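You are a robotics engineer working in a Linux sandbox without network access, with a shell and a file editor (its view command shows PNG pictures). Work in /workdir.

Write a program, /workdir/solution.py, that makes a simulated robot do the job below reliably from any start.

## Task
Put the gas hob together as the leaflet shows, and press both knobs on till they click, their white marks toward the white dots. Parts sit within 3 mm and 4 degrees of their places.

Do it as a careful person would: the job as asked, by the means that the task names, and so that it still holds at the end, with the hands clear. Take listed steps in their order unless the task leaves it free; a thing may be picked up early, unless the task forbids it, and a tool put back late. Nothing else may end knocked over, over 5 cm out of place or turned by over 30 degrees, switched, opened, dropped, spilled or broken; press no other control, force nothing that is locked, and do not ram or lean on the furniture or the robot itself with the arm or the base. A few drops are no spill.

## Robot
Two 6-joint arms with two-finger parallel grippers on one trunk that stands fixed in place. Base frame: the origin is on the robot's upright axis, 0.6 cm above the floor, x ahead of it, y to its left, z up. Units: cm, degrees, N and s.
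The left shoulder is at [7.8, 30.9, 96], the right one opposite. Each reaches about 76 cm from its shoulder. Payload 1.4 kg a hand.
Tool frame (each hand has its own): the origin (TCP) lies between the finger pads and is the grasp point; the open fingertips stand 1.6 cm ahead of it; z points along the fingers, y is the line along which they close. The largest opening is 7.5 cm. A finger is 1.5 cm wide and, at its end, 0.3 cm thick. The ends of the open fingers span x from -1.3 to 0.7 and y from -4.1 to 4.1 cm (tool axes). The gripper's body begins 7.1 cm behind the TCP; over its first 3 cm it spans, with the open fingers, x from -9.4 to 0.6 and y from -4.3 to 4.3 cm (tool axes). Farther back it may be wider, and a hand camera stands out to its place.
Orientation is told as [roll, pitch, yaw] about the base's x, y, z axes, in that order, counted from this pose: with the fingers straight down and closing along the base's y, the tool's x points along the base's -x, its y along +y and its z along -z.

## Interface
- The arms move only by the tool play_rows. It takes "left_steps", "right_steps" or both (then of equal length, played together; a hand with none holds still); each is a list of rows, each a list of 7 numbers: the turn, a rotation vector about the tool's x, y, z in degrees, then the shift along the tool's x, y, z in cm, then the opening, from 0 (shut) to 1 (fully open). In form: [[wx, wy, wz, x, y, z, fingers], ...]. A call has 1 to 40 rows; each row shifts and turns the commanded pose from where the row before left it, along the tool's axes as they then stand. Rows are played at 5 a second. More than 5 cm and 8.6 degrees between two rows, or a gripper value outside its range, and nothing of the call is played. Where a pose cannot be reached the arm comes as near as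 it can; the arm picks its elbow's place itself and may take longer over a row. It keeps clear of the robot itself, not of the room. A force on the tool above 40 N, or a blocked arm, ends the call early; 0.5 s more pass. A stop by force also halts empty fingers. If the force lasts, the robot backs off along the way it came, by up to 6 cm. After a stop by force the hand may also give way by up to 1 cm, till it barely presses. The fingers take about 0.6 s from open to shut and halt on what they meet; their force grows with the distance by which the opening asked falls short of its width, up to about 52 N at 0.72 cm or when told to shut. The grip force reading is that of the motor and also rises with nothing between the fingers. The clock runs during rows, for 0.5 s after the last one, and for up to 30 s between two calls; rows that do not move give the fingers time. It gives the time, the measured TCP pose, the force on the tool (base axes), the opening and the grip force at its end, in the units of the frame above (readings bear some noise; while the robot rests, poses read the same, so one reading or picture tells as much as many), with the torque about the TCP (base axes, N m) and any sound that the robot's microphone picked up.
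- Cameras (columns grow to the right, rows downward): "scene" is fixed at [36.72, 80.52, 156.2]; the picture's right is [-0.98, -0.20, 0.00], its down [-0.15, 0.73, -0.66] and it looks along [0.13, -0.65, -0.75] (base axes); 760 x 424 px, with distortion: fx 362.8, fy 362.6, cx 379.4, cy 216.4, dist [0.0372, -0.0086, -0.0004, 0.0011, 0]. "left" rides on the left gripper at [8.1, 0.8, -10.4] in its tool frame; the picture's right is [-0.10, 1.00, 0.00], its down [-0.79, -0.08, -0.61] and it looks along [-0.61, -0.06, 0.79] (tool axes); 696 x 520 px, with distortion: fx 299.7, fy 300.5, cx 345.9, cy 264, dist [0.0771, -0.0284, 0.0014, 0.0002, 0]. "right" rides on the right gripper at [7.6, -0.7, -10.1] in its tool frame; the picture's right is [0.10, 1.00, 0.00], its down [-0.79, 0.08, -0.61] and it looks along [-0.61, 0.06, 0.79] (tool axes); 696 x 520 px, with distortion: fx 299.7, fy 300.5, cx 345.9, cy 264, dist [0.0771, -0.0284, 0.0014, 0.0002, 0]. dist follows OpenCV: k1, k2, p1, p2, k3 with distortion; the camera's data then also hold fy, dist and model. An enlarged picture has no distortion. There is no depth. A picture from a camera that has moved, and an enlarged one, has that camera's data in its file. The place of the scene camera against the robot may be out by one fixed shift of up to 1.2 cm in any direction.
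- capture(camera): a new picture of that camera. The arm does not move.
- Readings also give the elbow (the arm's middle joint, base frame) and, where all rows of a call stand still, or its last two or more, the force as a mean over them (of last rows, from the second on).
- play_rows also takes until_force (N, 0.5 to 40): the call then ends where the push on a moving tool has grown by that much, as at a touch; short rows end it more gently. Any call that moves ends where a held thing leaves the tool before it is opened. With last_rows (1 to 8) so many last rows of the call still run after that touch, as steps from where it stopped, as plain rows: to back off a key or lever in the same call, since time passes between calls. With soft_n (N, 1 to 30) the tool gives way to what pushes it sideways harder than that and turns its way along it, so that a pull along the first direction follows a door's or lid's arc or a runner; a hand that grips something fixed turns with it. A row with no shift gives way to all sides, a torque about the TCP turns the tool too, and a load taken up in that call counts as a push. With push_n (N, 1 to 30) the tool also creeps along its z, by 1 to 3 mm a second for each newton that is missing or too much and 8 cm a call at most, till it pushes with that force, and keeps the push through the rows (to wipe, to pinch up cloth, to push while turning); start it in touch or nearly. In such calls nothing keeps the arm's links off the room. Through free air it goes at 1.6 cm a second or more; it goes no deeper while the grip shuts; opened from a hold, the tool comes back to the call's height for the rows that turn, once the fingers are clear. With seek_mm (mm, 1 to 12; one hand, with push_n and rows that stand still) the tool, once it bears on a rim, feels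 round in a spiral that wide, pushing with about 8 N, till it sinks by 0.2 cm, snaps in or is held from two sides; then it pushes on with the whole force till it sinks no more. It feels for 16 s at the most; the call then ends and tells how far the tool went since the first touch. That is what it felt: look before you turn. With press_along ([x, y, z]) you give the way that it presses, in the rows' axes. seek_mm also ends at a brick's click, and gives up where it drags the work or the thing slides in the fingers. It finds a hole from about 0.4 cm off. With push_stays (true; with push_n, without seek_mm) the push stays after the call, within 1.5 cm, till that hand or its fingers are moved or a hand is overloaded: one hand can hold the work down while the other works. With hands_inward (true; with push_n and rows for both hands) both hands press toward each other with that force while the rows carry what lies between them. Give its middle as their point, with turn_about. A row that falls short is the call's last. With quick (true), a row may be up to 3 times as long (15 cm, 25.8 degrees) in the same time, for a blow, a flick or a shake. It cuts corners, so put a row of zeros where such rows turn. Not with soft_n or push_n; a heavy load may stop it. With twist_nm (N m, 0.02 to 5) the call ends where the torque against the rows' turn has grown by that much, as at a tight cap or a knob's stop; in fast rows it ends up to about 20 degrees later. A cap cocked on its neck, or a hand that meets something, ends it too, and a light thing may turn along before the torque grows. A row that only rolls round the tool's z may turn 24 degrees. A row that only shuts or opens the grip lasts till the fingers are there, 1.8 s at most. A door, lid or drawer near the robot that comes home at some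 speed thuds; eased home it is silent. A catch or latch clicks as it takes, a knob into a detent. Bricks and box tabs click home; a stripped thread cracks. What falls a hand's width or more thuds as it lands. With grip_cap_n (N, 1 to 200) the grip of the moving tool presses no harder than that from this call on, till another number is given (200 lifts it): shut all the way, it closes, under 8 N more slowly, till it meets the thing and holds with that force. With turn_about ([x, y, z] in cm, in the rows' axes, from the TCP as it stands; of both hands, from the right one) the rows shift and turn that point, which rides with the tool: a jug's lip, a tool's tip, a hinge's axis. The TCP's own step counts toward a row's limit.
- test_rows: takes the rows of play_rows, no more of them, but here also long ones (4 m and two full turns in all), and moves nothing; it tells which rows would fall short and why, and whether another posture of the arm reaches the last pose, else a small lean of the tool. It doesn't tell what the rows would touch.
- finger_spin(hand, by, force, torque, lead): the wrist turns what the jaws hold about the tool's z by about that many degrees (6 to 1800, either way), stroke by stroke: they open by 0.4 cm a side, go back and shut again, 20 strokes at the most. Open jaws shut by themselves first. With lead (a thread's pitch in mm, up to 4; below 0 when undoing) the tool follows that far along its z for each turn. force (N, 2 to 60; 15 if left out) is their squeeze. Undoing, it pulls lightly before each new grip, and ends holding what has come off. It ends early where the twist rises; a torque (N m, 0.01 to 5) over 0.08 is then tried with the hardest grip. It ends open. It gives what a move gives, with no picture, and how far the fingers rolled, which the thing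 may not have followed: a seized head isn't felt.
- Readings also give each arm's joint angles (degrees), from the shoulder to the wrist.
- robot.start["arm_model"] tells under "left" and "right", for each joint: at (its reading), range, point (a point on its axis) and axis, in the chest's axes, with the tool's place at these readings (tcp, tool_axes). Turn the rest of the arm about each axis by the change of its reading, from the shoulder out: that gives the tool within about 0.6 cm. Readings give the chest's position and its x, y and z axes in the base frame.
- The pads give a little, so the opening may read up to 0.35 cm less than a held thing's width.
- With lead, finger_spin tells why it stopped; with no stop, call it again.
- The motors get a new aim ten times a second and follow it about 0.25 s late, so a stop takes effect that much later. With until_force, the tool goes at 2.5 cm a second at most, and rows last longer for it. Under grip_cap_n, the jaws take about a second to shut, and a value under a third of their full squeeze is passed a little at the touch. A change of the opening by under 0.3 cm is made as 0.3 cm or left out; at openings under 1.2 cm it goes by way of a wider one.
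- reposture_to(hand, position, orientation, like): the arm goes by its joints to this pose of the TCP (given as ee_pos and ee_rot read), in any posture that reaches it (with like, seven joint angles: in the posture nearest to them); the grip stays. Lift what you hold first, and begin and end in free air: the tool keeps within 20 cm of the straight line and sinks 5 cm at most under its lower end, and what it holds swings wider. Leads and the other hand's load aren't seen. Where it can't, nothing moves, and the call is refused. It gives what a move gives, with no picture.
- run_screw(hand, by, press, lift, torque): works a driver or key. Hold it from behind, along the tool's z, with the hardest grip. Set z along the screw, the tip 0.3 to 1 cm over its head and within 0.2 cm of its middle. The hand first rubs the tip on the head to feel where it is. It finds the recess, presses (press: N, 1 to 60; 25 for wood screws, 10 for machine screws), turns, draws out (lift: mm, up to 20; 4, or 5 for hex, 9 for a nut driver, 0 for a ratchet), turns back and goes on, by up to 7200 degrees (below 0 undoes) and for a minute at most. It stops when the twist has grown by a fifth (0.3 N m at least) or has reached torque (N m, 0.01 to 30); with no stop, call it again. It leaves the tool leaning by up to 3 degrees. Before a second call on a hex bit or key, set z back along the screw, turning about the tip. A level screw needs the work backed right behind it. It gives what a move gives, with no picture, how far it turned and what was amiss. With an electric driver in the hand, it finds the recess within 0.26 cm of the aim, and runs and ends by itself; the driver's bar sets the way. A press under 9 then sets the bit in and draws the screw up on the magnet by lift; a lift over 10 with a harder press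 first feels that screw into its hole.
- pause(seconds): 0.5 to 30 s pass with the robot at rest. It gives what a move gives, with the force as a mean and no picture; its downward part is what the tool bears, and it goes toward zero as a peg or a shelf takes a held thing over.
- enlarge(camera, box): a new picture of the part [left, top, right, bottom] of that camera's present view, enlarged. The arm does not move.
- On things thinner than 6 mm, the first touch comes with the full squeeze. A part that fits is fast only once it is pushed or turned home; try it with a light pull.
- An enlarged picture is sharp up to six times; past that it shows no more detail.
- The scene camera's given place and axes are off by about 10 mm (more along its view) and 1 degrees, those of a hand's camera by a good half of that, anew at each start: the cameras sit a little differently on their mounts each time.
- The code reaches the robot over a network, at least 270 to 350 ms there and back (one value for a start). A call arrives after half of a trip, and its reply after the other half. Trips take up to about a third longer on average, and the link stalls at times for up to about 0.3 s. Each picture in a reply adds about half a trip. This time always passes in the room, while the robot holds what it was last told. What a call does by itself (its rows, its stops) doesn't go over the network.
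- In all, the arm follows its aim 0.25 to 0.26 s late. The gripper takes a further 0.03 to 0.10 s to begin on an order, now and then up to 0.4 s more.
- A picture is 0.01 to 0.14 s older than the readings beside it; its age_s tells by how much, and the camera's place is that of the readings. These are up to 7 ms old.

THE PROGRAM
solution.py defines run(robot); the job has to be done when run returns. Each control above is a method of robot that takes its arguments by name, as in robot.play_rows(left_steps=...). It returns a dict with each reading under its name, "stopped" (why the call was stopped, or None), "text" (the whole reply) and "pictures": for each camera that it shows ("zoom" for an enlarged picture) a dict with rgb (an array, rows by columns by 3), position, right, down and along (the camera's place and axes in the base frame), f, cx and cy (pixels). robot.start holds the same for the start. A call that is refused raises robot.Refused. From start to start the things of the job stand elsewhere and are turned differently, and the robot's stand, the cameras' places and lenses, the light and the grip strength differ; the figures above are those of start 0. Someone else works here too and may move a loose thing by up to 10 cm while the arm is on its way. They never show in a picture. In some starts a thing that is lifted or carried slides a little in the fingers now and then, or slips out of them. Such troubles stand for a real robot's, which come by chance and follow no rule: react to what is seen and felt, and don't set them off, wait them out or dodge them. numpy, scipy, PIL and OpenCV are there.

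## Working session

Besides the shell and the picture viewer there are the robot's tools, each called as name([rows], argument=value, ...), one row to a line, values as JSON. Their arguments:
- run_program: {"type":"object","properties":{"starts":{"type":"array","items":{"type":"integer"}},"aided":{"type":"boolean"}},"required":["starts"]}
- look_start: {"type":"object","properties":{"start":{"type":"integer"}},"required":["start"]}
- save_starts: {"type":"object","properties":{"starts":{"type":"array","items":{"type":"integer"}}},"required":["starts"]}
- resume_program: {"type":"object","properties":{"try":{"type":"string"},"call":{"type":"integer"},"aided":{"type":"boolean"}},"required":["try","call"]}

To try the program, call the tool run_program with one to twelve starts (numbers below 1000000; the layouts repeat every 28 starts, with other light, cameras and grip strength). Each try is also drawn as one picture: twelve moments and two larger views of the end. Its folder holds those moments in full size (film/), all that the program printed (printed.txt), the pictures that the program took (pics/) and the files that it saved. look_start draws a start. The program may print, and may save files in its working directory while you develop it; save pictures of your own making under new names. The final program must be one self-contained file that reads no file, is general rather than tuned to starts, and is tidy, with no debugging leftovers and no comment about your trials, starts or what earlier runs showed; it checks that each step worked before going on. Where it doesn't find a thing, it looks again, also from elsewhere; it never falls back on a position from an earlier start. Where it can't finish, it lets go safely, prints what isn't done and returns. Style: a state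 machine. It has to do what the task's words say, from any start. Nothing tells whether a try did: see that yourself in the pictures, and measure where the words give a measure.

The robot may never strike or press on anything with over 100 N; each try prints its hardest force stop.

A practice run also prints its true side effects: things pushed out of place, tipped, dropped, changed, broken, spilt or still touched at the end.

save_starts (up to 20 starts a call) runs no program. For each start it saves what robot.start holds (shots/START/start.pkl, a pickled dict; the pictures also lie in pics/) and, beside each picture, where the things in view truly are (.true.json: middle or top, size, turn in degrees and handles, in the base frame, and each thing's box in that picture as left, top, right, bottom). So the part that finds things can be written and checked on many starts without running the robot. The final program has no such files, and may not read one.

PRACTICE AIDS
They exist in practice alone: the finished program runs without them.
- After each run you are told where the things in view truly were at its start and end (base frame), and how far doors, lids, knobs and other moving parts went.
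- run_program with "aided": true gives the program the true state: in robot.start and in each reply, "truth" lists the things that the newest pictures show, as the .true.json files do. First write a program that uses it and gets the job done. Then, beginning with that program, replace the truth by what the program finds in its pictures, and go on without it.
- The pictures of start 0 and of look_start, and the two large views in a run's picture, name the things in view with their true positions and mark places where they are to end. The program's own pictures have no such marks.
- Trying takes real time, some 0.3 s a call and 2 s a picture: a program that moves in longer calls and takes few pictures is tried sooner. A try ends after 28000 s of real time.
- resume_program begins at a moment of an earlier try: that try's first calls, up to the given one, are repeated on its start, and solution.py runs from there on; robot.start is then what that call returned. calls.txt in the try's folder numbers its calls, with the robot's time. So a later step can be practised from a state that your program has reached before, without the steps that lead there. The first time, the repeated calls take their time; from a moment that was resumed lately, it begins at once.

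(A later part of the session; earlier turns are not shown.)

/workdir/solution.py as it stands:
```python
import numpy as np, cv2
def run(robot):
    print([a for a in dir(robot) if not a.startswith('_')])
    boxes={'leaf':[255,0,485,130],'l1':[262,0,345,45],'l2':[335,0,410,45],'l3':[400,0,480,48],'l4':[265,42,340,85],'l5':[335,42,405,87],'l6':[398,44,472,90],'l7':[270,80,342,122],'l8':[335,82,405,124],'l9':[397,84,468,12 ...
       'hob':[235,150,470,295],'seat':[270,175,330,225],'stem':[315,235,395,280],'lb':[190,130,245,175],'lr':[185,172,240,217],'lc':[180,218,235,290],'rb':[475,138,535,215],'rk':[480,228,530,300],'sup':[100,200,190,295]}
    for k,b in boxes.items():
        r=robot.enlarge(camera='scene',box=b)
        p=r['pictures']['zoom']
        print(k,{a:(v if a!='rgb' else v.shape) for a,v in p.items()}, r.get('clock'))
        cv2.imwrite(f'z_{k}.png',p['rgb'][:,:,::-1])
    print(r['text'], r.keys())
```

run_program(starts=[1], aided=true)

```text
start 1: the program ran to its end; ended at 10 s after 19 calls; force stops 0; side effects: none; picture: runs/004_start1/film.png
truly, at the start (base frame, cm): gas hob middle [40.1, 8.0, 78.1], turned -81.0 degrees; drip plate middle [45.9, 53.0, 75.2], turned 96.0 degrees; large burner base middle [50.8, 40.4, 75.9], turned 96.0 degrees; large flame ring middle [40.8, 39.4, 75.5], turned 96.0 degrees; large burner cap middle [31.4, 38.1, 75.4], turned 96.0 degrees; pan support middle [27.0, 50.9, 77.6], turned -84.0 degrees; drip plate middle [57.2, -35.0, 75.2], turned 96.0 degrees; small burner base middle [59.4, -21.7, 75.9], turned 96.0 degrees; small flame ring middle [50.1, -21.0, 75.5], turned 67.0 degrees; small burner cap middle [39.9, -23.4, 75.4], turned 96.0 degrees; pan support middle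 [38.3, -36.8, 77.6], turned -84.0 degrees; gas knob middle [24.0, 34.7, 75.8], turned -150.0 degrees; gas knob middle [31.5, -24.1, 75.8], turned -49.0 degrees; cream burner tray middle [36.4, 47.7, 74.9], turned -84.0 degrees; purple burner tray middle [46.8, -31.8, 74.9], turned -84.0 degrees
truly, at the end (base frame, cm): gas hob middle [40.1, 8.0, 78.1], turned -81.0 degrees; drip plate middle [45.9, 53.0, 75.2], turned 96.0 degrees; large burner base middle [50.8, 40.4, 75.9], turned 96.0 degrees; large flame ring middle [40.8, 39.4, 75.5], turned 96.0 degrees; large burner cap middle [31.4, 38.1, 75.4], turned 96.0 degrees; pan support middle [27.0, 50.9, 77.6], turned -84.0 degrees; drip plate middle [57.2, -35.0, 75.2], turned 96.0 degrees; small burner base middle [59.4, -21.7, 75.9], turned 96.0 degrees; small flame ring middle [50.1, -21.0, 75.5], turned 67.0 degrees; small burner cap middle [39.9, -23.4, 75.4], turned 96.0 degrees; pan support middle [38.3, -36.8, 77.6], turned -84.0 degrees; gas knob middle [24.0, 34.7, 75.8], turned -150.0 degrees; gas knob middle [31.5, -24.1, 75.8], turned -49.0 degrees; cream burner tray middle [36.4, 47.7, 74.9], turned -84.0 degrees; purple burner tray middle [46.8, -31.8, 74.9], turned -84.0 degrees
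37]), 'right': array([ 0.1642, -0.9864,  0.    ]), 'down': array([-0.9375, -0.1561, -0.3111]), 'along': array([ 0.3069,  0.0511, -0.9504]), 'f': 1653.4, 'cx': 458.0, 'cy': 192.9, 'age_s': 0.074, 'rgb': (422, 760, 3)} None
seat {'position': array([  5.13,  -3.03, 190.37]), 'right': array([ 0.1642, -0.9864,  0.    ]), 'down': array([-0.9375, -0.1561, -0.3111]), 'along': array([ 0.3069,  0.0511, -0.9504]), 'f': 4787.9, 'cx': 1047.9, 'cy': 348.6, 'age_s': 0.072, 'rgb': (422, 760, 3)} None
stem {'position': array([  5.13,  -3.03, 190.37]), 'right': array([ 0.1642, -0.9864,  0.    ]), 'down': array([-0.9375, -0.1561, -0.3111]), 'along': array([ 0.3069,  0.0511, -0.9504]), 'f': 5325.7, 'cx': 608.6, 'cy': -174.2, 'age_s': 0.073, 'rgb': (422, 760, 3)} None
lb {'position': array([  5.13,  -3.03, 190.37]), 'right': array([ 0.1642, -0.9864,  0.    ]), 'down': array([-0.9375, -0.1561, -0.3111]), 'along': array([ 0.3069,  0.0511, -0.9504]), 'f': 5335.3, 'cx': 1894.2, 'cy': 808.5, 'age_s': 0.081, 'rgb': (422, 760, 3)} None
lr {'position': array([  5.13,  -3.03, 190.37]), 'right': array([ 0.1642, -0.9864,  0.    ]), 'down': array([-0.9375, -0.1561, -0.3111]), 'along': array([ 0.3069,  0.0511, -0.9504]), 'f': 5335.3, 'cx': 1941.3, 'cy': 415.3, 'age_s': 0.096, 'rgb': (422, 760, 3)} None
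lc {'position': array([  5.13,  -3.03, 190.37]), 'right': array([ 0.1642, -0.9864,  0.    ]), 'down': array([-0.9375, -0.1561, -0.3111]), 'along': array([ 0.3069,  0.0511, -0.9504]), 'f': 3336.9, 'cx': 1385.6, 'cy': -9.7, 'age_s': 0.097, 'rgb': (422, 760, 3)} None
rb {'position': array([  5.13,  -3.03, 190.37]), 'right': array([ 0.1642, -0.9864,  0.    ]), 'down': array([-0.9375, -0.1561, -0.3111]), 'along': array([ 0.3069,  0.0511, -0.9504]), 'f': 3117.5, 'cx': -306.3, 'cy': 429.0, 'age_s': 0.065, 'rgb': (422, 760, 3)} None
rk {'position': array([  5.13,  -3.03, 190.37]), 'right': array([ 0.1642, -0.9864,  0.    ]), 'down': array([-0.9375, -0.1561, -0.3111]), 'along': array([ 0.3069,  0.0511, -0.9504]), 'f': 3336.9, 'cx': -354.6, 'cy': -68.0, 'age_s': 0.087, 'rgb': (422, 760, 3)} None
sup {'position': array([  5.13,  -3.03, 190.37]), 'right': array([ 0.1642, -0.9864,  0.    ]), 'down': array([-0.9375, -0.1561, -0.3111]), 'along': array([ 0.3069,  0.0511, -0.9504]), 'f': 2532.1, 'cx': 1417.7, 'cy': 72.5, 'age_s': 0.088, 'rgb': (422, 760, 3)} None
4.45 times; it has an f, cx and cy of its own dict_keys(['stopped', 'text', '4.45 times; it has an f, cx and cy of its own', 'truth', 'pictures'])
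```

```bash
cd /workdir; ls -R runs/004_start1 | head -60; cat > dev/mont.py <<'E'
import sys,cv2,numpy as np,os
out,cols,scale=sys.argv[1],int(sys.argv[2]),float(sys.argv[3])
ims=[]
for f in sys.argv[4:]:
    im=cv2.imread(f)
    im=cv2.resize(im,None,fx=scale,fy=scale,interpolation=cv2.INTER_AREA if scale<1 else cv2.INTER_CUBIC)
    cv2.putText(im,os.path.basename(f)[:-4],(4,16),0,.5,(0,255,255),1)
    ims.append(im)
h=max(i.shape[0] for i in ims);w=max(i.shape[1] for i in ims)
ims=[cv2.copyMakeBorder(i,0,h-i.shape[0],0,w-i.shape[1],0) for i in ims]
while len(ims)%cols: ims.append(ims[0]*0)
cv2.imwrite(out,np.vstack([np.hstack(ims[i:i+cols]) for i in range(0,len(ims),cols)]))
E
cd runs/004_start1; python3 ../../dev/mont.py ../../view/a.png 3 0.85 z_l[1-9].png;  python3 ../../dev/mont.py ../../view/b.png 3 0.85 z_hob.png z_seat.png z_stem.png z_lb.png z_lr.png z_lc.png z_rb.png z_rk.png z_sup.png
```

```text
runs/004_start1:
calls.txt
film
film.png
pics
printed.txt
solution.py
z_hob.png
z_l1.png
z_l2.png
z_l3.png
z_l4.png
z_l5.png
z_l6.png
z_l7.png
z_l8.png
z_l9.png
z_lb.png
z_lc.png
z_leaf.png
z_lr.png
z_rb.png
z_rk.png
z_seat.png
z_stem.png
z_sup.png

runs/004_start1/film:
00_0s.png
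01_0s.png
02_0s.png
03_5s.png
04_5s.png
05_5s.png
06_5s.png
07_5s.png
08_5s.png
09_10s.png
10_10s.png
11_10s.png

runs/004_start1/pics:
000_left.json
000_left.png
000_right.json
000_right.png
000_scene.json
000_scene.png
001_zoom.json
001_zoom.png
002_zoom.json
002_zoom.png
003_zoom.json
003_zoom.png
004_zoom.json
004_zoom.png
005_zoom.json
005_zoom.png
006_zoom.json
006_zoom.png
```

View /workdir/view/a.png

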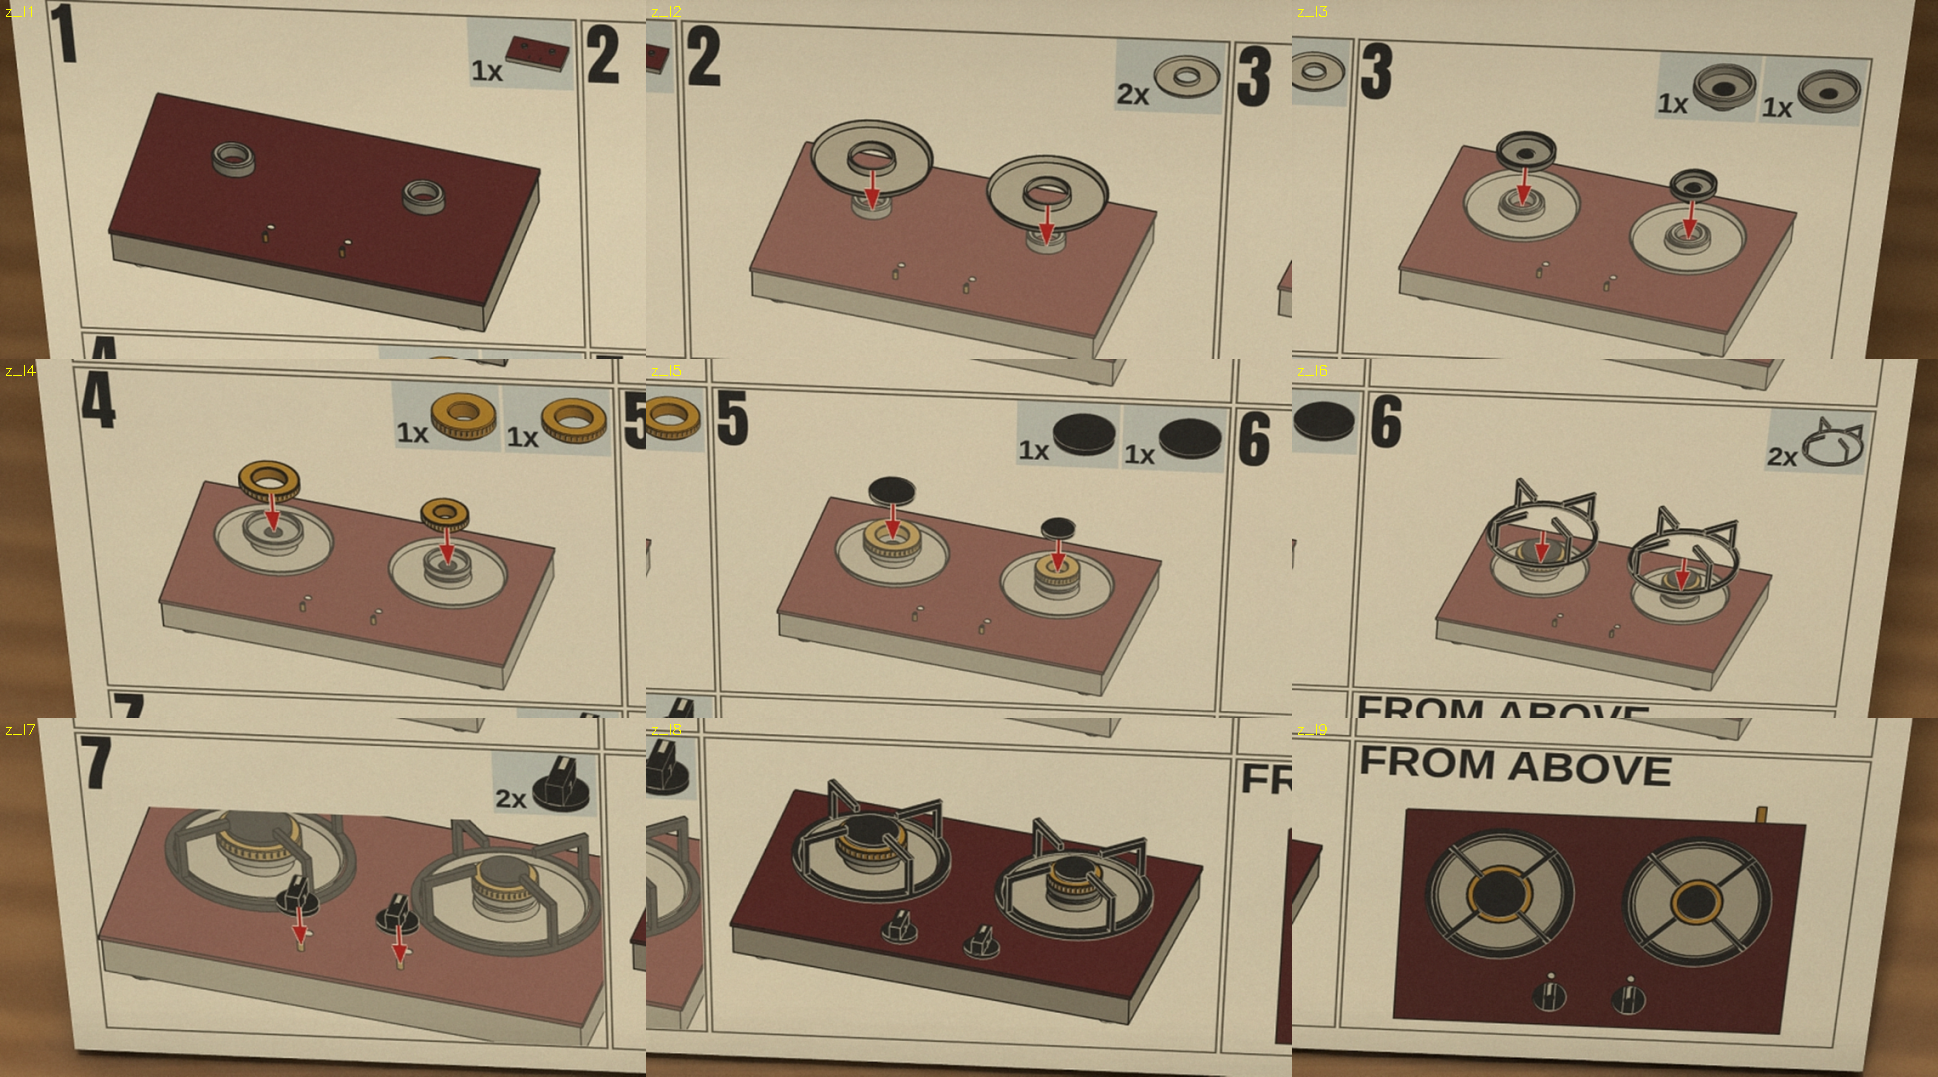

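View /workdir/view/b.png

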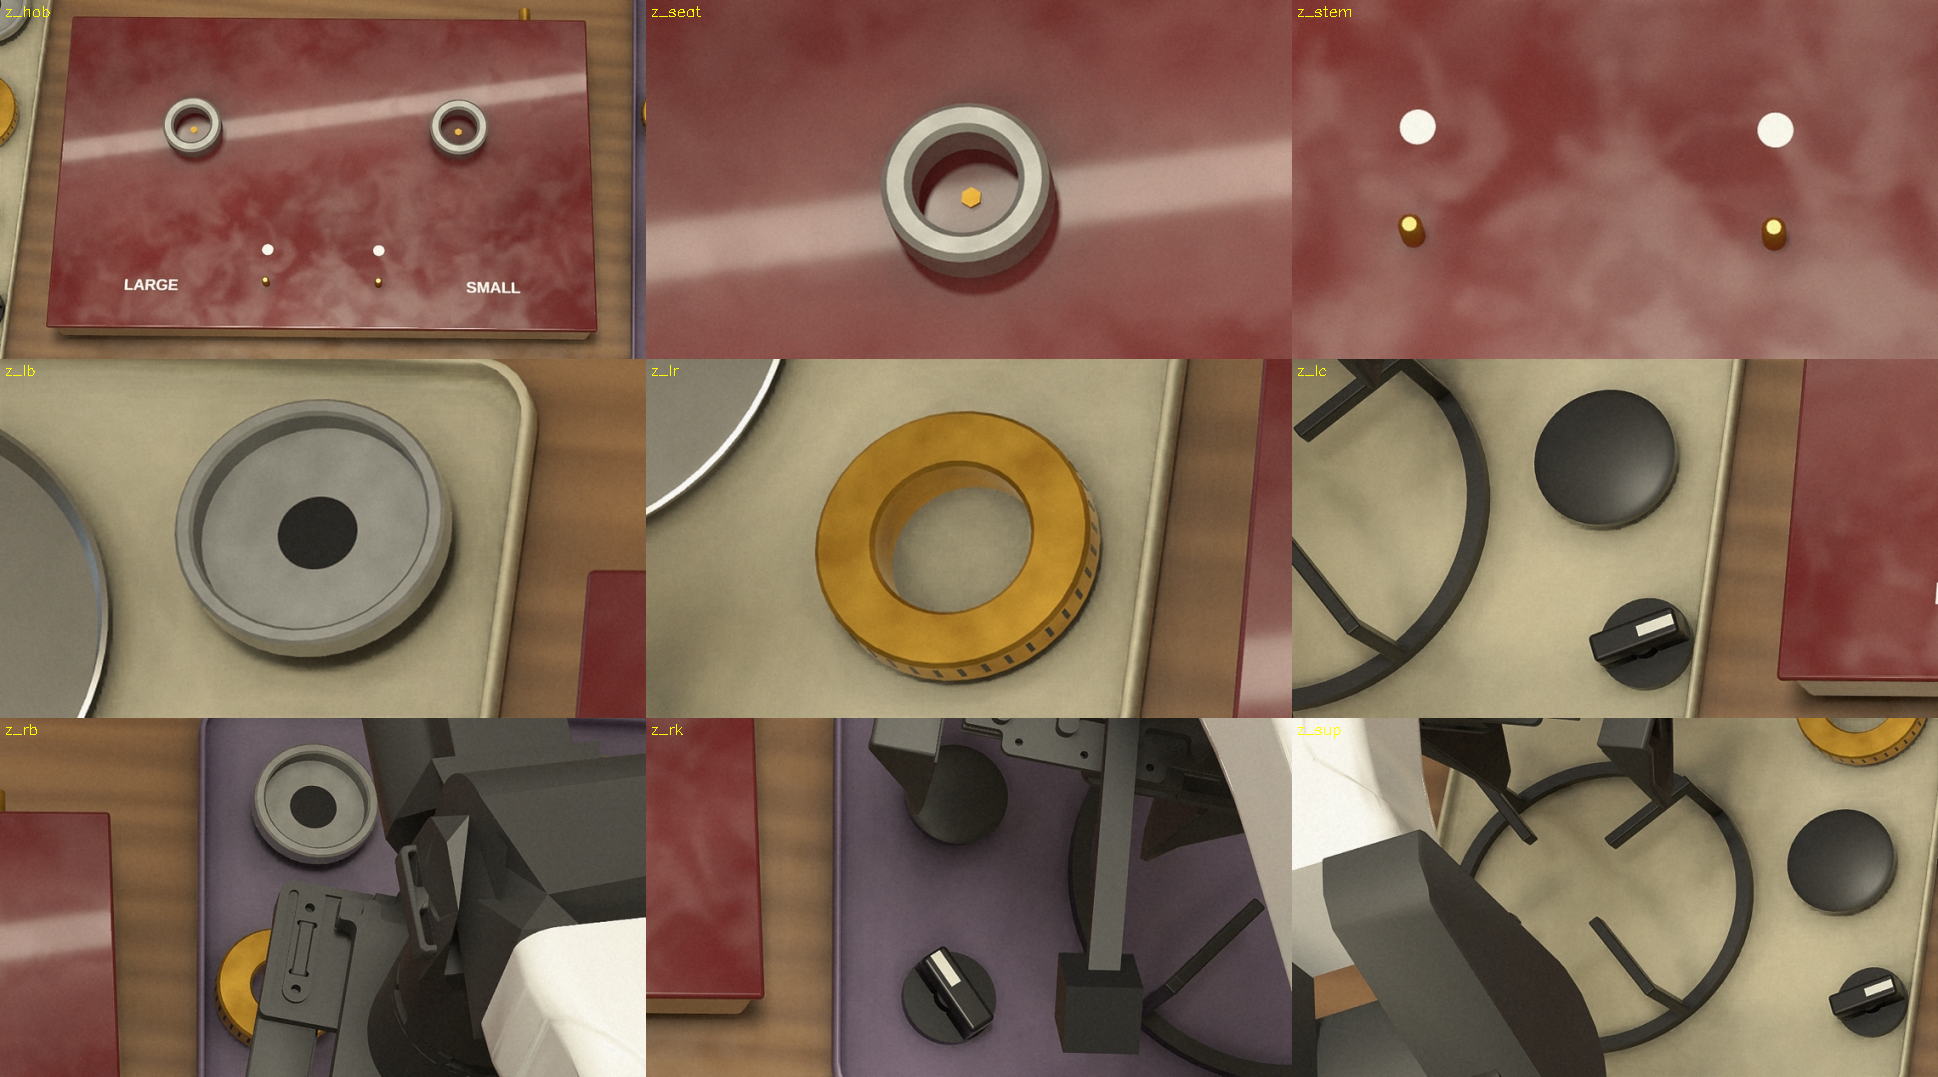

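View /workdir/runs/004_start1/film.png

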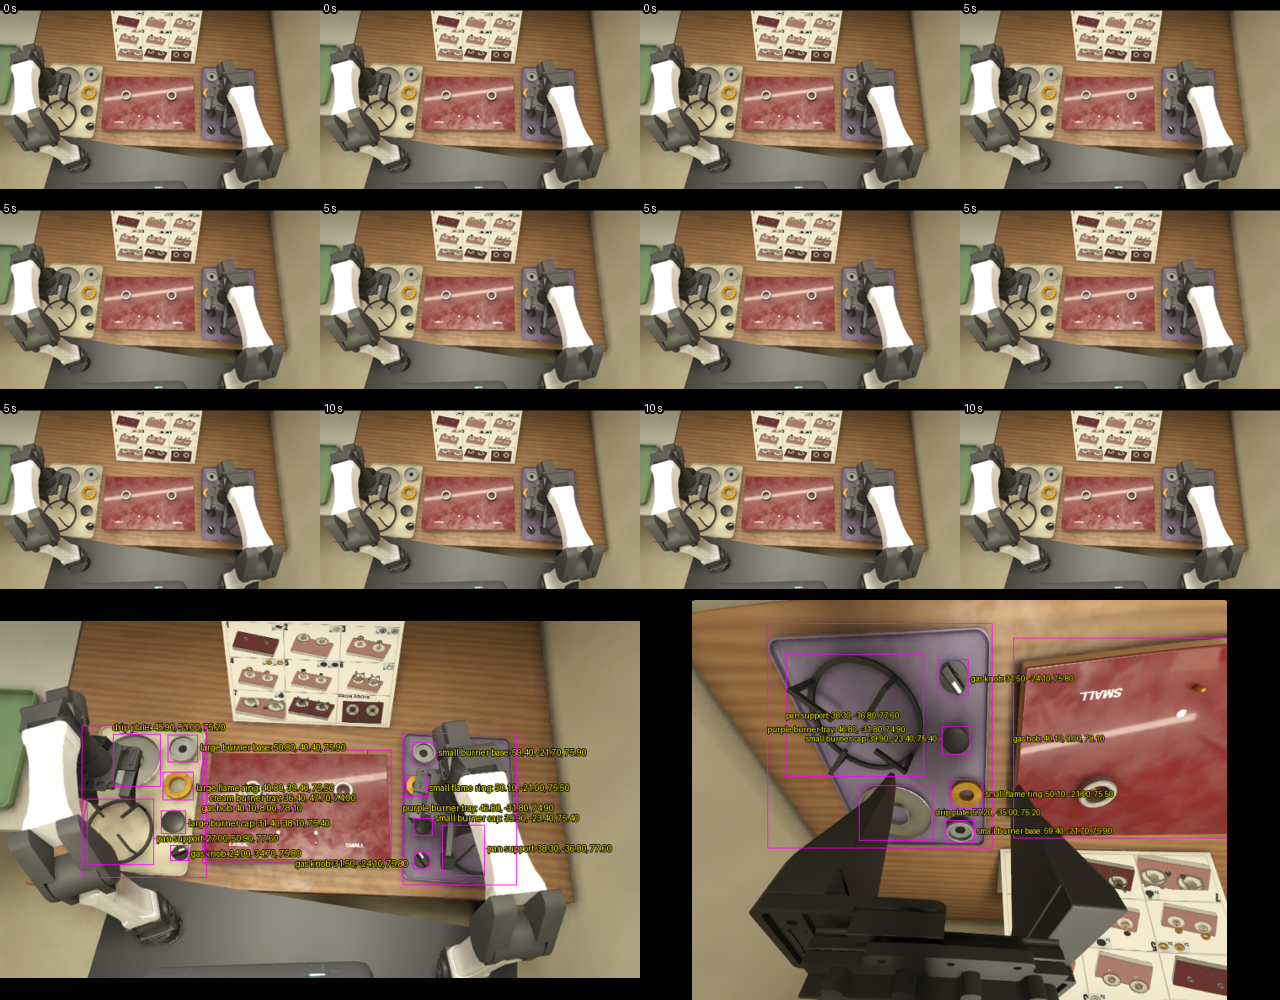

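```bash
cd /workdir; cat runs/004_start1/calls.txt | head -5; ls runs/004_start1/pics | tail -4; cat > dev/survey2.py <<'E'
import pickle,json,numpy as np
rows={}
for s in range(28):
    th={}
    for c in ['scene','left','right']:
        for t in json.load(open(f'shots/{s}/pics/000_{c}.true.json'))['things']:
            th[(t['name'],tuple(t['centre']))]=t
    hob=[t for t in th.values() if t['name']=='gas hob'][0]
    a=np.radians(hob['yaw']+90); R=np.array([[np.cos(a),np.sin(a)],[-np.sin(a),np.cos(a)]])
    for t in th.values():
        p=R@(np.array(t['centre'][:2])-hob['centre'][:2])
        side='L' if p[1]>0 else 'R'
        sh=np.array([6,30 if side=='L' else -30])
        rows.setdefault((t['name'],side),[]).append([s,*p,(t['yaw']-hob['yaw']+180)%360-180,np.linalg.norm(np.array(t['centre'][:2])-sh),t['foot_top_z'][0]-hob['foot_top_z'][0],t['tilt'],*t['size']])
np.set_printoptions(precision=1,suppress=True,linewidth=200)
for k,v in sorted(rows.items()):
    v=np.array(v); print(k,len(v),'\n  min',v.min(0)[1:],'\n  max',v.max(0)[1:])
    if 'pan' in k[0]: print(v[:,3])
E
python3 dev/survey2.py
```

```text
1 0.2 s enlarge
2 0.7 s enlarge
3 1.2 s enlarge
4 1.8 s enlarge
5 2.2 s enlarge
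019_zoom.json
019_zoom.png
020_zoom.json
020_zoom.png
('cream burner tray', 'L') 27 
  min [-3.3 37.8 -4.  32.1  0.   0.  28.  39.   1.3] 
  max [ 8.3 40.3  4.  58.9  0.   0.  28.  39.   1.3]
('drip plate', 'L') 28 
  min [   6.4   41.5 -180.    42.6    0.4    0.    14.8   14.8    1.2] 
  max [ 18.4  45.  179.   69.8   0.4   0.   14.8  14.8   1.2]
('drip plate', 'R') 28 
  min [   7.7  -45.4 -180.    41.9    0.4    0.    14.8   14.8    1.2] 
  max [ 18.6 -41.6 179.   66.1   0.4   0.   14.8  14.8   1.2]
('flowered teacup', 'L') 1 
  min [  0.6  36.   86.   33.4 -19.6   0.    5.8   5.8   6.4] 
  max [  0.6  36.   86.   33.4 -19.6   0.    5.8   5.8   6.4]
('gas hob', 'R') 28 
  min [ 0.   0.   0.  43.8  0.   0.  44.  29.   7.8] 
  max [ 0.   0.   0.  60.8  0.   0.  44.  29.   7.8]
('gas knob', 'L') 28 
  min [-17.1  28.  -80.   16.9   0.4   0.    3.8   3.6   2.4] 
  max [ -7.4  32.4 179.   42.1   0.4   0.    3.8   3.6   2.4]
('gas knob', 'R') 28 
  min [ -18.6  -32.9 -165.    22.9    0.4    0.     3.8    3.6    2.4] 
  max [ -5.9 -26.4 161.   40.6   0.4   0.    3.8   3.6   2.4]
('large burner base', 'L') 28 
  min [  10.8   26.3 -180.    44.8    0.     0.     7.4    7.4    2.5] 
  max [ 32.   31.6 179.   71.8   0.4   0.    7.4   7.4   2.5]
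('large burner cap', 'L') 28 
  min [  -8.7   28.3 -180.    25.4    0.3    0.     5.9    5.9    1.5] 
  max [  1.8  31.3 179.   50.7   0.4   3.    5.9   5.9   1.5]
('large flame ring', 'L') 28 
  min [   0.8   28.9 -180.    34.8    0.4    0.     7.4    7.2    1.7] 
  max [ 11.3  31.5 179.   60.1   0.4   0.    7.4   7.2   1.7]
('pan support', 'L') 28 
  min [-12.6  41.8  -4.   24.5   0.4   0.   16.6  16.6   6. ] 
  max [-0.5 44.5  4.  53.3  0.4  0.  16.6 16.6  6. ]
[-2. -3. -2. -1.  0.  4.  0.  2.  0. -3.  1.  0.  0. -2. -1. -3. -1. -3. -2.  0. -1.  0.  3. -1. -1.  1. -4. -2.]
('pan support', 'R') 28 
  min [-11.4 -44.7  -9.   22.9   0.4   0.   16.6  16.6   6. ] 
  max [ -2.1 -42.1   4.   47.5   0.4   0.   16.6  16.6   6. ]
[-3. -3.  1. -2. -1.  1. -1. -2.  0. -3.  0.  2.  0. -3. -6.  1. -2.  4. -9. -2. -3.  0.  2. -1.  0. -3. -2. -1.]
('purple burner tray', 'R') 27 
  min [ -2.2 -40.4  -6.   32.5   0.    0.   28.   39.    1.3] 
  max [  6.8 -38.    4.   52.6   0.    0.   28.   39.    1.3]
('small burner base', 'R') 28 
  min [  12.6  -32.9 -180.    47.8    0.     0.     5.8    5.8    2.5] 
  max [ 31.8 -25.8 178.   72.4   0.4   0.    5.8   5.8   2.5]
('small burner cap', 'R') 28 
  min [  -7.7  -31.3 -180.    31.5    0.3    0.     4.3    4.3    1.5] 
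  max [  2.1 -26.1 179.   51.5   0.4   4.    4.3   4.3   1.5]
('small flame ring', 'R') 28 
  min [   1.6  -31.8 -180.    38.6    0.4    0.     5.8    5.7    1.7] 
  max [ 10.7 -28.3 179.   58.6   0.4   0.    5.8   5.7   1.7]
```

```bash
cd /workdir; cat > dev/lib0.py <<'E'
import numpy as np, cv2, pickle, time
from scipy.spatial.transform import Rotation as Rot
R0=np.diag([-1.,1.,-1.])
def rv(v): return Rot.from_rotvec(np.asarray(v,float),degrees=True).as_matrix()
def logr(R): return Rot.from_matrix(R).as_rotvec(degrees=True)
def T(R=None,p=(0,0,0)):
    M=np.eye(4); M[:3,3]=p
    if R is not None: M[:3,:3]=R
    return M
def ori(yaw=0,lean=0,roll=0): return rv([0,0,yaw])@rv([0,-lean,0])@rv([roll,0,0])@R0
def pose_of(r,h): return T(Rot.from_euler('xyz',r[h+'_ee_rot'],degrees=True).as_matrix()@R0,r[h+'_ee_pos'])
def fk(m,q):
    M=np.eye(4)
    for a,p,ax,qq in zip(m['at'],m['point'],m['axis'],q):
        R=rv(np.array(ax)*(qq-a)); p=np.array(p)
        M=M@T(R,p-R@p)
    return T(None,[0,0,96])@M@T(np.array(m['tool_axes']).T,m['tcp'])
def rows_to(A,B,g,v=3.0,w=7.0,nmin=1):
    d=B[:3,3]-A[:3,3]; r=logr(A[:3,:3].T@B[:3,:3])
    n=int(max(nmin,np.ceil(np.linalg.norm(d)/v),np.ceil(np.linalg.norm(r)/w)))
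    rows=[];R=A[:3,:3]
    for i in range(n):
        rows.append([*(r/n),*(R.T@d/n),g]); R=R@rv(r/n)
    return [[float(x) for x in row] for row in rows]
class Rec:
    def __init__(s,robot):
        s.robot=robot; s.log=[]; s.last=robot.start
        s.cmd={h:pose_of(robot.start,h) for h in('left','right')}; s.g={'left':1.,'right':1.}
    def go(s,h,B,g=None,v=3.0,still=0,nmin=1,**kw):
        if g is not None: s.g[h]=g
        rows=rows_to(s.cmd[h],B,s.g[h],v,nmin=nmin)+[[0,0,0,0,0,0,s.g[h]]]*still
        r=s.robot.play_rows(**{h+'_steps':rows},**kw); s.cmd[h]=B.copy(); s.last=r
        M=pose_of(r,h)
        print(h,'t',r['clock'],'cmd',B[:3,3].round(2),'err',(M[:3,3]-B[:3,3]).round(2),logr(M[:3,:3]@B[:3,:3].T).round(1),'F',r[h+'_contact_force'],'q',r[h+'_joint angles'],r[h+'_gripper_width'],r['stopped'],list(r['pictures']))
        s.log.append(('go',h,B.copy(),{k:v for k,v in r.items() if k!='pictures'}))
        return r
    def pic(s,c,name,box=None):
        r=s.robot.capture(camera=c) if box is None else s.robot.enlarge(camera=c,box=box)
        p=list(r['pictures'].values())[0]
        s.log.append(('pic',c,name,p,{k:v for k,v in s.last.items() if k!='pictures'},r.get('truth')))
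        cv2.imwrite(name+'.png',p['rgb'][:,:,::-1]); return r
    def save(s): pickle.dump(s.log,open('log.pkl','wb'))
E
cat > dev/e1.py <<'E'
def run(robot):
    np.set_printoptions(suppress=True)
    b=Rec(robot)
    r=b.go('right',b.cmd['right'],still=2); print(r['text'])
    r=b.go('right',b.cmd['right'],still=2)
    r=b.go('right',T(ori(-20,0),[25,-48,102]))
    A=T(ori(0,0),[40,20,100])
    r=b.go('left',A); print(r['text'])
    r=b.pic('left','a0'); print(r['text'],r.keys())
    b.go('left',A,still=2); b.go('left',A,still=2)
    for ax in range(3):
        for sg in (1,-1):
            for i in range(6):
                A=A.copy(); A[ax,3]+=sg*0.2; b.go('left',A)
    k=1
    for yaw,lean,p in [(0,0,[42,18,92]),(0,-15,[36,12,97]),(-40,0,[42,12,92]),(30,0,[42,16,92]),(0,20,[42,16,92]),(0,40,[42,16,90]),(-20,45,[43,19,85]),(-80,0,[40,8,90])]:
        b.go('left',T(ori(yaw,lean),p),still=1); b.pic('left',f'a{k}'); k+=1
    b.pic('left','z1',[200,150,500,375])
    b.pic('scene','s1')
    print(robot.test_rows(left_steps=[[0,0,0,0,50,0,1]]))
    b.save()
E
cat dev/lib0.py dev/e1.py > solution.py
cat > dev/survey3.py <<'E'
import pickle,json,numpy as np
for s in range(28):
    th={}
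    for c in ['scene','left','right']:
        for t in json.load(open(f'shots/{s}/pics/000_{c}.true.json'))['things']:
            th[(t['name'],tuple(t['centre']))]=t
    hob=[t for t in th.values() if t['name']=='gas hob'][0]
    a=np.radians(hob['yaw']+90); R=np.array([[np.cos(a),np.sin(a)],[-np.sin(a),np.cos(a)]])
    o=f'{s:2d} '
    for t in sorted(th.values(),key=lambda t:t['name']):
        p=R@(np.array(t['centre'][:2])-hob['centre'][:2])
        sh=np.array([6,30 if p[1]>0 else -30])
        if 'base' in t['name'] or 'drip' in t['name']: o+=f"{t['name'][:5]} {np.linalg.norm(np.array(t['centre'][:2])-sh):.0f}{'*' if t['foot_top_z'][0]-hob['foot_top_z'][0]<.2 else ' '} "
    for sg in(1,-1):
        p=R.T@np.array([3.5,sg*11.3])+hob['centre'][:2]; o+=f' seat {np.linalg.norm(p-[6,30*sg]):.0f}'
        p=R.T@np.array([-10.5,sg*4.5])+hob['centre'][:2]; o+=f' stem {np.linalg.norm(p-[6,30*sg]):.0f}'
    print(o)
E
python3 dev/survey3.py
```

```text
 0 drip  68  drip  53  large 67  small 59   seat 53 stem 41 seat 55 stem 49
 1 drip  46  drip  51  large 46  small 54   seat 37 stem 30 seat 48 stem 40
 2 drip  52  drip  53  large 53  small 59   seat 42 stem 34 seat 44 stem 37
 3 drip  62  drip  42  large 60  small 51   seat 47 stem 34 seat 46 stem 43
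 4 drip  62  drip  52  large 65  small 66*  seat 50 stem 39 seat 53 stem 46
 5 drip  53  drip  63  large 55  small 67   seat 51 stem 42 seat 57 stem 47
 6 drip  64  drip  43  large 63  small 48   seat 44 stem 32 seat 46 stem 43
 7 drip  64  drip  51  large 62  small 58   seat 53 stem 41 seat 55 stem 49
 8 drip  52  drip  66  large 53  small 72   seat 43 stem 34 seat 59 stem 49
 9 drip  55  drip  53  large 59  small 59   seat 39 stem 30 seat 48 stem 41
10 drip  57  drip  54  large 58  small 56   seat 47 stem 37 seat 48 stem 42
11 drip  50  drip  60  large 51  small 66   seat 39 stem 31 seat 54 stem 46
12 drip  47  drip  58  large 53  small 60   seat 40 stem 33 seat 50 stem 41
13 drip  43  drip  60  large 53* small 65   seat 38 stem 34 seat 47 stem 36
14 drip  54  drip  51  large 71* small 52   seat 48 stem 41 seat 42 stem 33
15 drip  61  drip  53  large 71* small 61   seat 46 stem 34 seat 53 stem 48
16 drip  59  drip  50  large 60  small 55   seat 52 stem 42 seat 43 stem 36
17 drip  44  drip  59  large 45  small 60   seat 36 stem 30 seat 49 stem 40
18 drip  53  drip  56  large 53  small 57   seat 40 stem 32 seat 50 stem 43
19 drip  55  drip  51  large 56  small 53   seat 46 stem 37 seat 47 stem 39
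20 drip  67  drip  50  large 67  small 53   seat 53 stem 42 seat 51 stem 45
21 drip  58  drip  62  large 63  small 70   seat 47 stem 36 seat 58 stem 50
22 drip  68  drip  55  large 70  small 67*  seat 58 stem 48 seat 42 stem 35
23 drip  70  drip  50  large 72  small 60   seat 53 stem 40 seat 53 stem 49
24 drip  55  drip  51  large 55  small 64*  seat 44 stem 34 seat 51 stem 44
25 drip  58  drip  57  large 60  small 60   seat 51 stem 41 seat 53 stem 45
26 drip  58  drip  57  large 66* small 67*  seat 48 stem 39 seat 49 stem 41
27 drip  57  drip  59  large 58  small 65   seat 49 stem 40 seat 52 stem 43
```

run_program(starts=[1], aided=true)

```text
start 1: the program ran to its end; ended at 73 s after 62 calls; force stops 0; side effects: none; picture: runs/005_start1/film.png
truly, at the start (base frame, cm): gas hob middle [40.1, 8.0, 78.1], turned -81.0 degrees; drip plate middle [45.9, 53.0, 75.2], turned 96.0 degrees; large burner base middle [50.8, 40.4, 75.9], turned 96.0 degrees; large flame ring middle [40.8, 39.4, 75.5], turned 96.0 degrees; large burner cap middle [31.4, 38.1, 75.4], turned 96.0 degrees; pan support middle [27.0, 50.9, 77.6], turned -84.0 degrees; drip plate middle [57.2, -35.0, 75.2], turned 96.0 degrees; small burner base middle [59.4, -21.7, 75.9], turned 96.0 degrees; small flame ring middle [50.1, -21.0, 75.5], turned 67.0 degrees; small burner cap middle [39.9, -23.4, 75.4], turned 96.0 degrees; pan support middle [38.3, -36.8, 77.6], turned -84.0 degrees; gas knob middle [24.0, 34.7, 75.8], turned -150.0 degrees; gas knob middle [31.5, -24.1, 75.8], turned -49.0 degrees; cream burner tray middle [36.4, 47.7, 74.9], turned -84.0 degrees; purple burner tray middle [46.8, -31.8, 74.9], turned -84.0 degrees
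truly, at the end (base frame, cm): gas hob middle [40.1, 8.0, 78.1], turned -81.0 degrees; drip plate middle [45.9, 53.0, 75.2], turned 96.0 degrees; large burner base middle [50.8, 40.4, 75.9], turned 96.0 degrees; large flame ring middle [40.8, 39.4, 75.5], turned 96.0 degrees; pan support middle [27.0, 50.9, 77.6], turned -84.0 degrees; drip plate middle [57.2, -35.0, 75.2], turned 96.0 degrees; small burner base middle [59.4, -21.7, 75.9], turned 96.0 degrees; small flame ring middle [50.1, -21.0, 75.5], turned 67.0 degrees; small burner cap middle [39.9, -23.4, 75.4], turned 96.0 degrees; pan support middle [38.3, -36.8, 77.6], turned -84.0 degrees; gas knob middle [31.5, -24.1, 75.8], turned -49.0 degrees; hob leaflet middle [73.4, 9.8, 87.5], turned -84.0 degrees; purple burner tray middle [46.8, -31.8, 74.9], turned -84.0 degrees; cream burner tray middle [36.4, 47.7, 74.9], turned -84.0 degrees
 0.0, 138.5, -20.2, 86.7, -4.8] 7.5 None []
left t 70.8 cmd [40.  8. 90.] err [ 1.51  1.37 -1.21] [-1.8 -5.2  1.1] F [-3.3, 1.9, -1.4] q [35.0, 34.9, 0.0, 79.7, 60.1, 91.6, -43.9] 7.5 None []
{'stopped': None, 'text': 'left hand would fall short: row 1 (row 1: joint 4 at its end (1 is at the shoulder); short by 39.0 cm and 0.0 degrees; no clear posture reaches the last pose from here)', 'left hand would fall short': 'row 1 (row 1: joint 4 at its end (1 is at the shoulder); short by 39.0 cm and 0.0 degrees; no clear posture reaches the last pose from here)', 'truth': [{'name': 'gas hob', 'centre': [40.1, 8.0, 78.1], 'size': [44.0, 29.0, 7.8], 'yaw': -81.0, 'tilt': 0, 'foot_top_z': [74.2, 82.0]}, {'name': 'drip plate', 'centre': [45.9, 53.0, 75.2], 'size': [14.8, 14.8, 1.2], 'yaw': 96.0, 'tilt': 0, 'foot_top_z': [74.6, 75.8]}, {'name': 'large burner base', 'centre': [50.8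, 40.4, 75.9], 'size': [7.4, 7.4, 2.5], 'yaw': 96.0, 'tilt': 0, 'foot_top_z': [74.6, 77.1]}, {'name': 'large flame ring', 'centre': [40.8, 39.4, 75.5], 'size': [7.4, 7.2, 1.7], 'yaw': 96.0, 'tilt': 0, 'foot_top_z': [74.6, 76.3]}, {'name': 'pan support', 'centre': [27.0, 50.9, 77.6], 'size': [16.6, 16.6, 6.0], 'yaw': -84.0, 'tilt': 0, 'foot_top_z': [74.6, 80.6]}, {'name': 'drip plate', 'centre': [57.2, -35.0, 75.2], 'size': [14.8, 14.8, 1.2], 'yaw': 96.0, 'tilt': 0, 'foot_top_z': [74.6, 75.8]}, {'name': 'small burner base', 'centre': [59.4, -21.7, 75.9], 'size': [5.8, 5.8, 2.5], 'yaw': 96.0, 'tilt': 0, 'foot_top_z': [74.6, 77.1]}, {'name': 'small flame ring', 'centre': [50.1, -21.0, 75.5], 'size': [5.8, 5.7, 1.7], 'yaw': 67.0, 'tilt': 0, 'foot_top_z': [74.6, 76.3]}, {'name': 'small burner cap', 'centre': [39.9, -23.4, 75.4], 'size': [4.3, 4.3, 1.5], 'yaw': 96.0, 'tilt': 0, 'foot_top_z': [74.6, 76.1]}, {'name': 'pan support', 'centre': [38.3, -36.8, 77.6], 'size': [16.6, 16.6, 6.0], 'yaw': -84.0, 'tilt': 0, 'foot_top_z': [74.6, 80.6]}, {'name': 'gas knob', 'centre': [31.5, -24.1, 75.8], 'size': [3.8, 3.6, 2.4], 'yaw': -49.0, 'tilt': 0, 'foot_top_z': [74.6, 77.0]}, {'name': 'hob leaflet', 'centre': [73.4, 9.8, 87.5], 'size': [42.0, 19.3, 26.5], 'yaw': -84.0, 'tilt': 0, 'foot_top_z': [74.2, 100.8]}, {'name': 'purple burner tray', 'centre': [46.8, -31.8, 74.9], 'size': [28.0, 39.0, 1.3], 'yaw': -84.0, 'tilt': 0, 'foot_top_z': [74.2, 75.5]}, {'name': 'cream burner tray', 'centre': [36.4, 47.7, 74.9], 'size': [28.0, 39.0, 1.3], 'yaw': -84.0, 'tilt': 0, 'foot_top_z': [74.2, 75.5]}], 'pictures': {}}
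```

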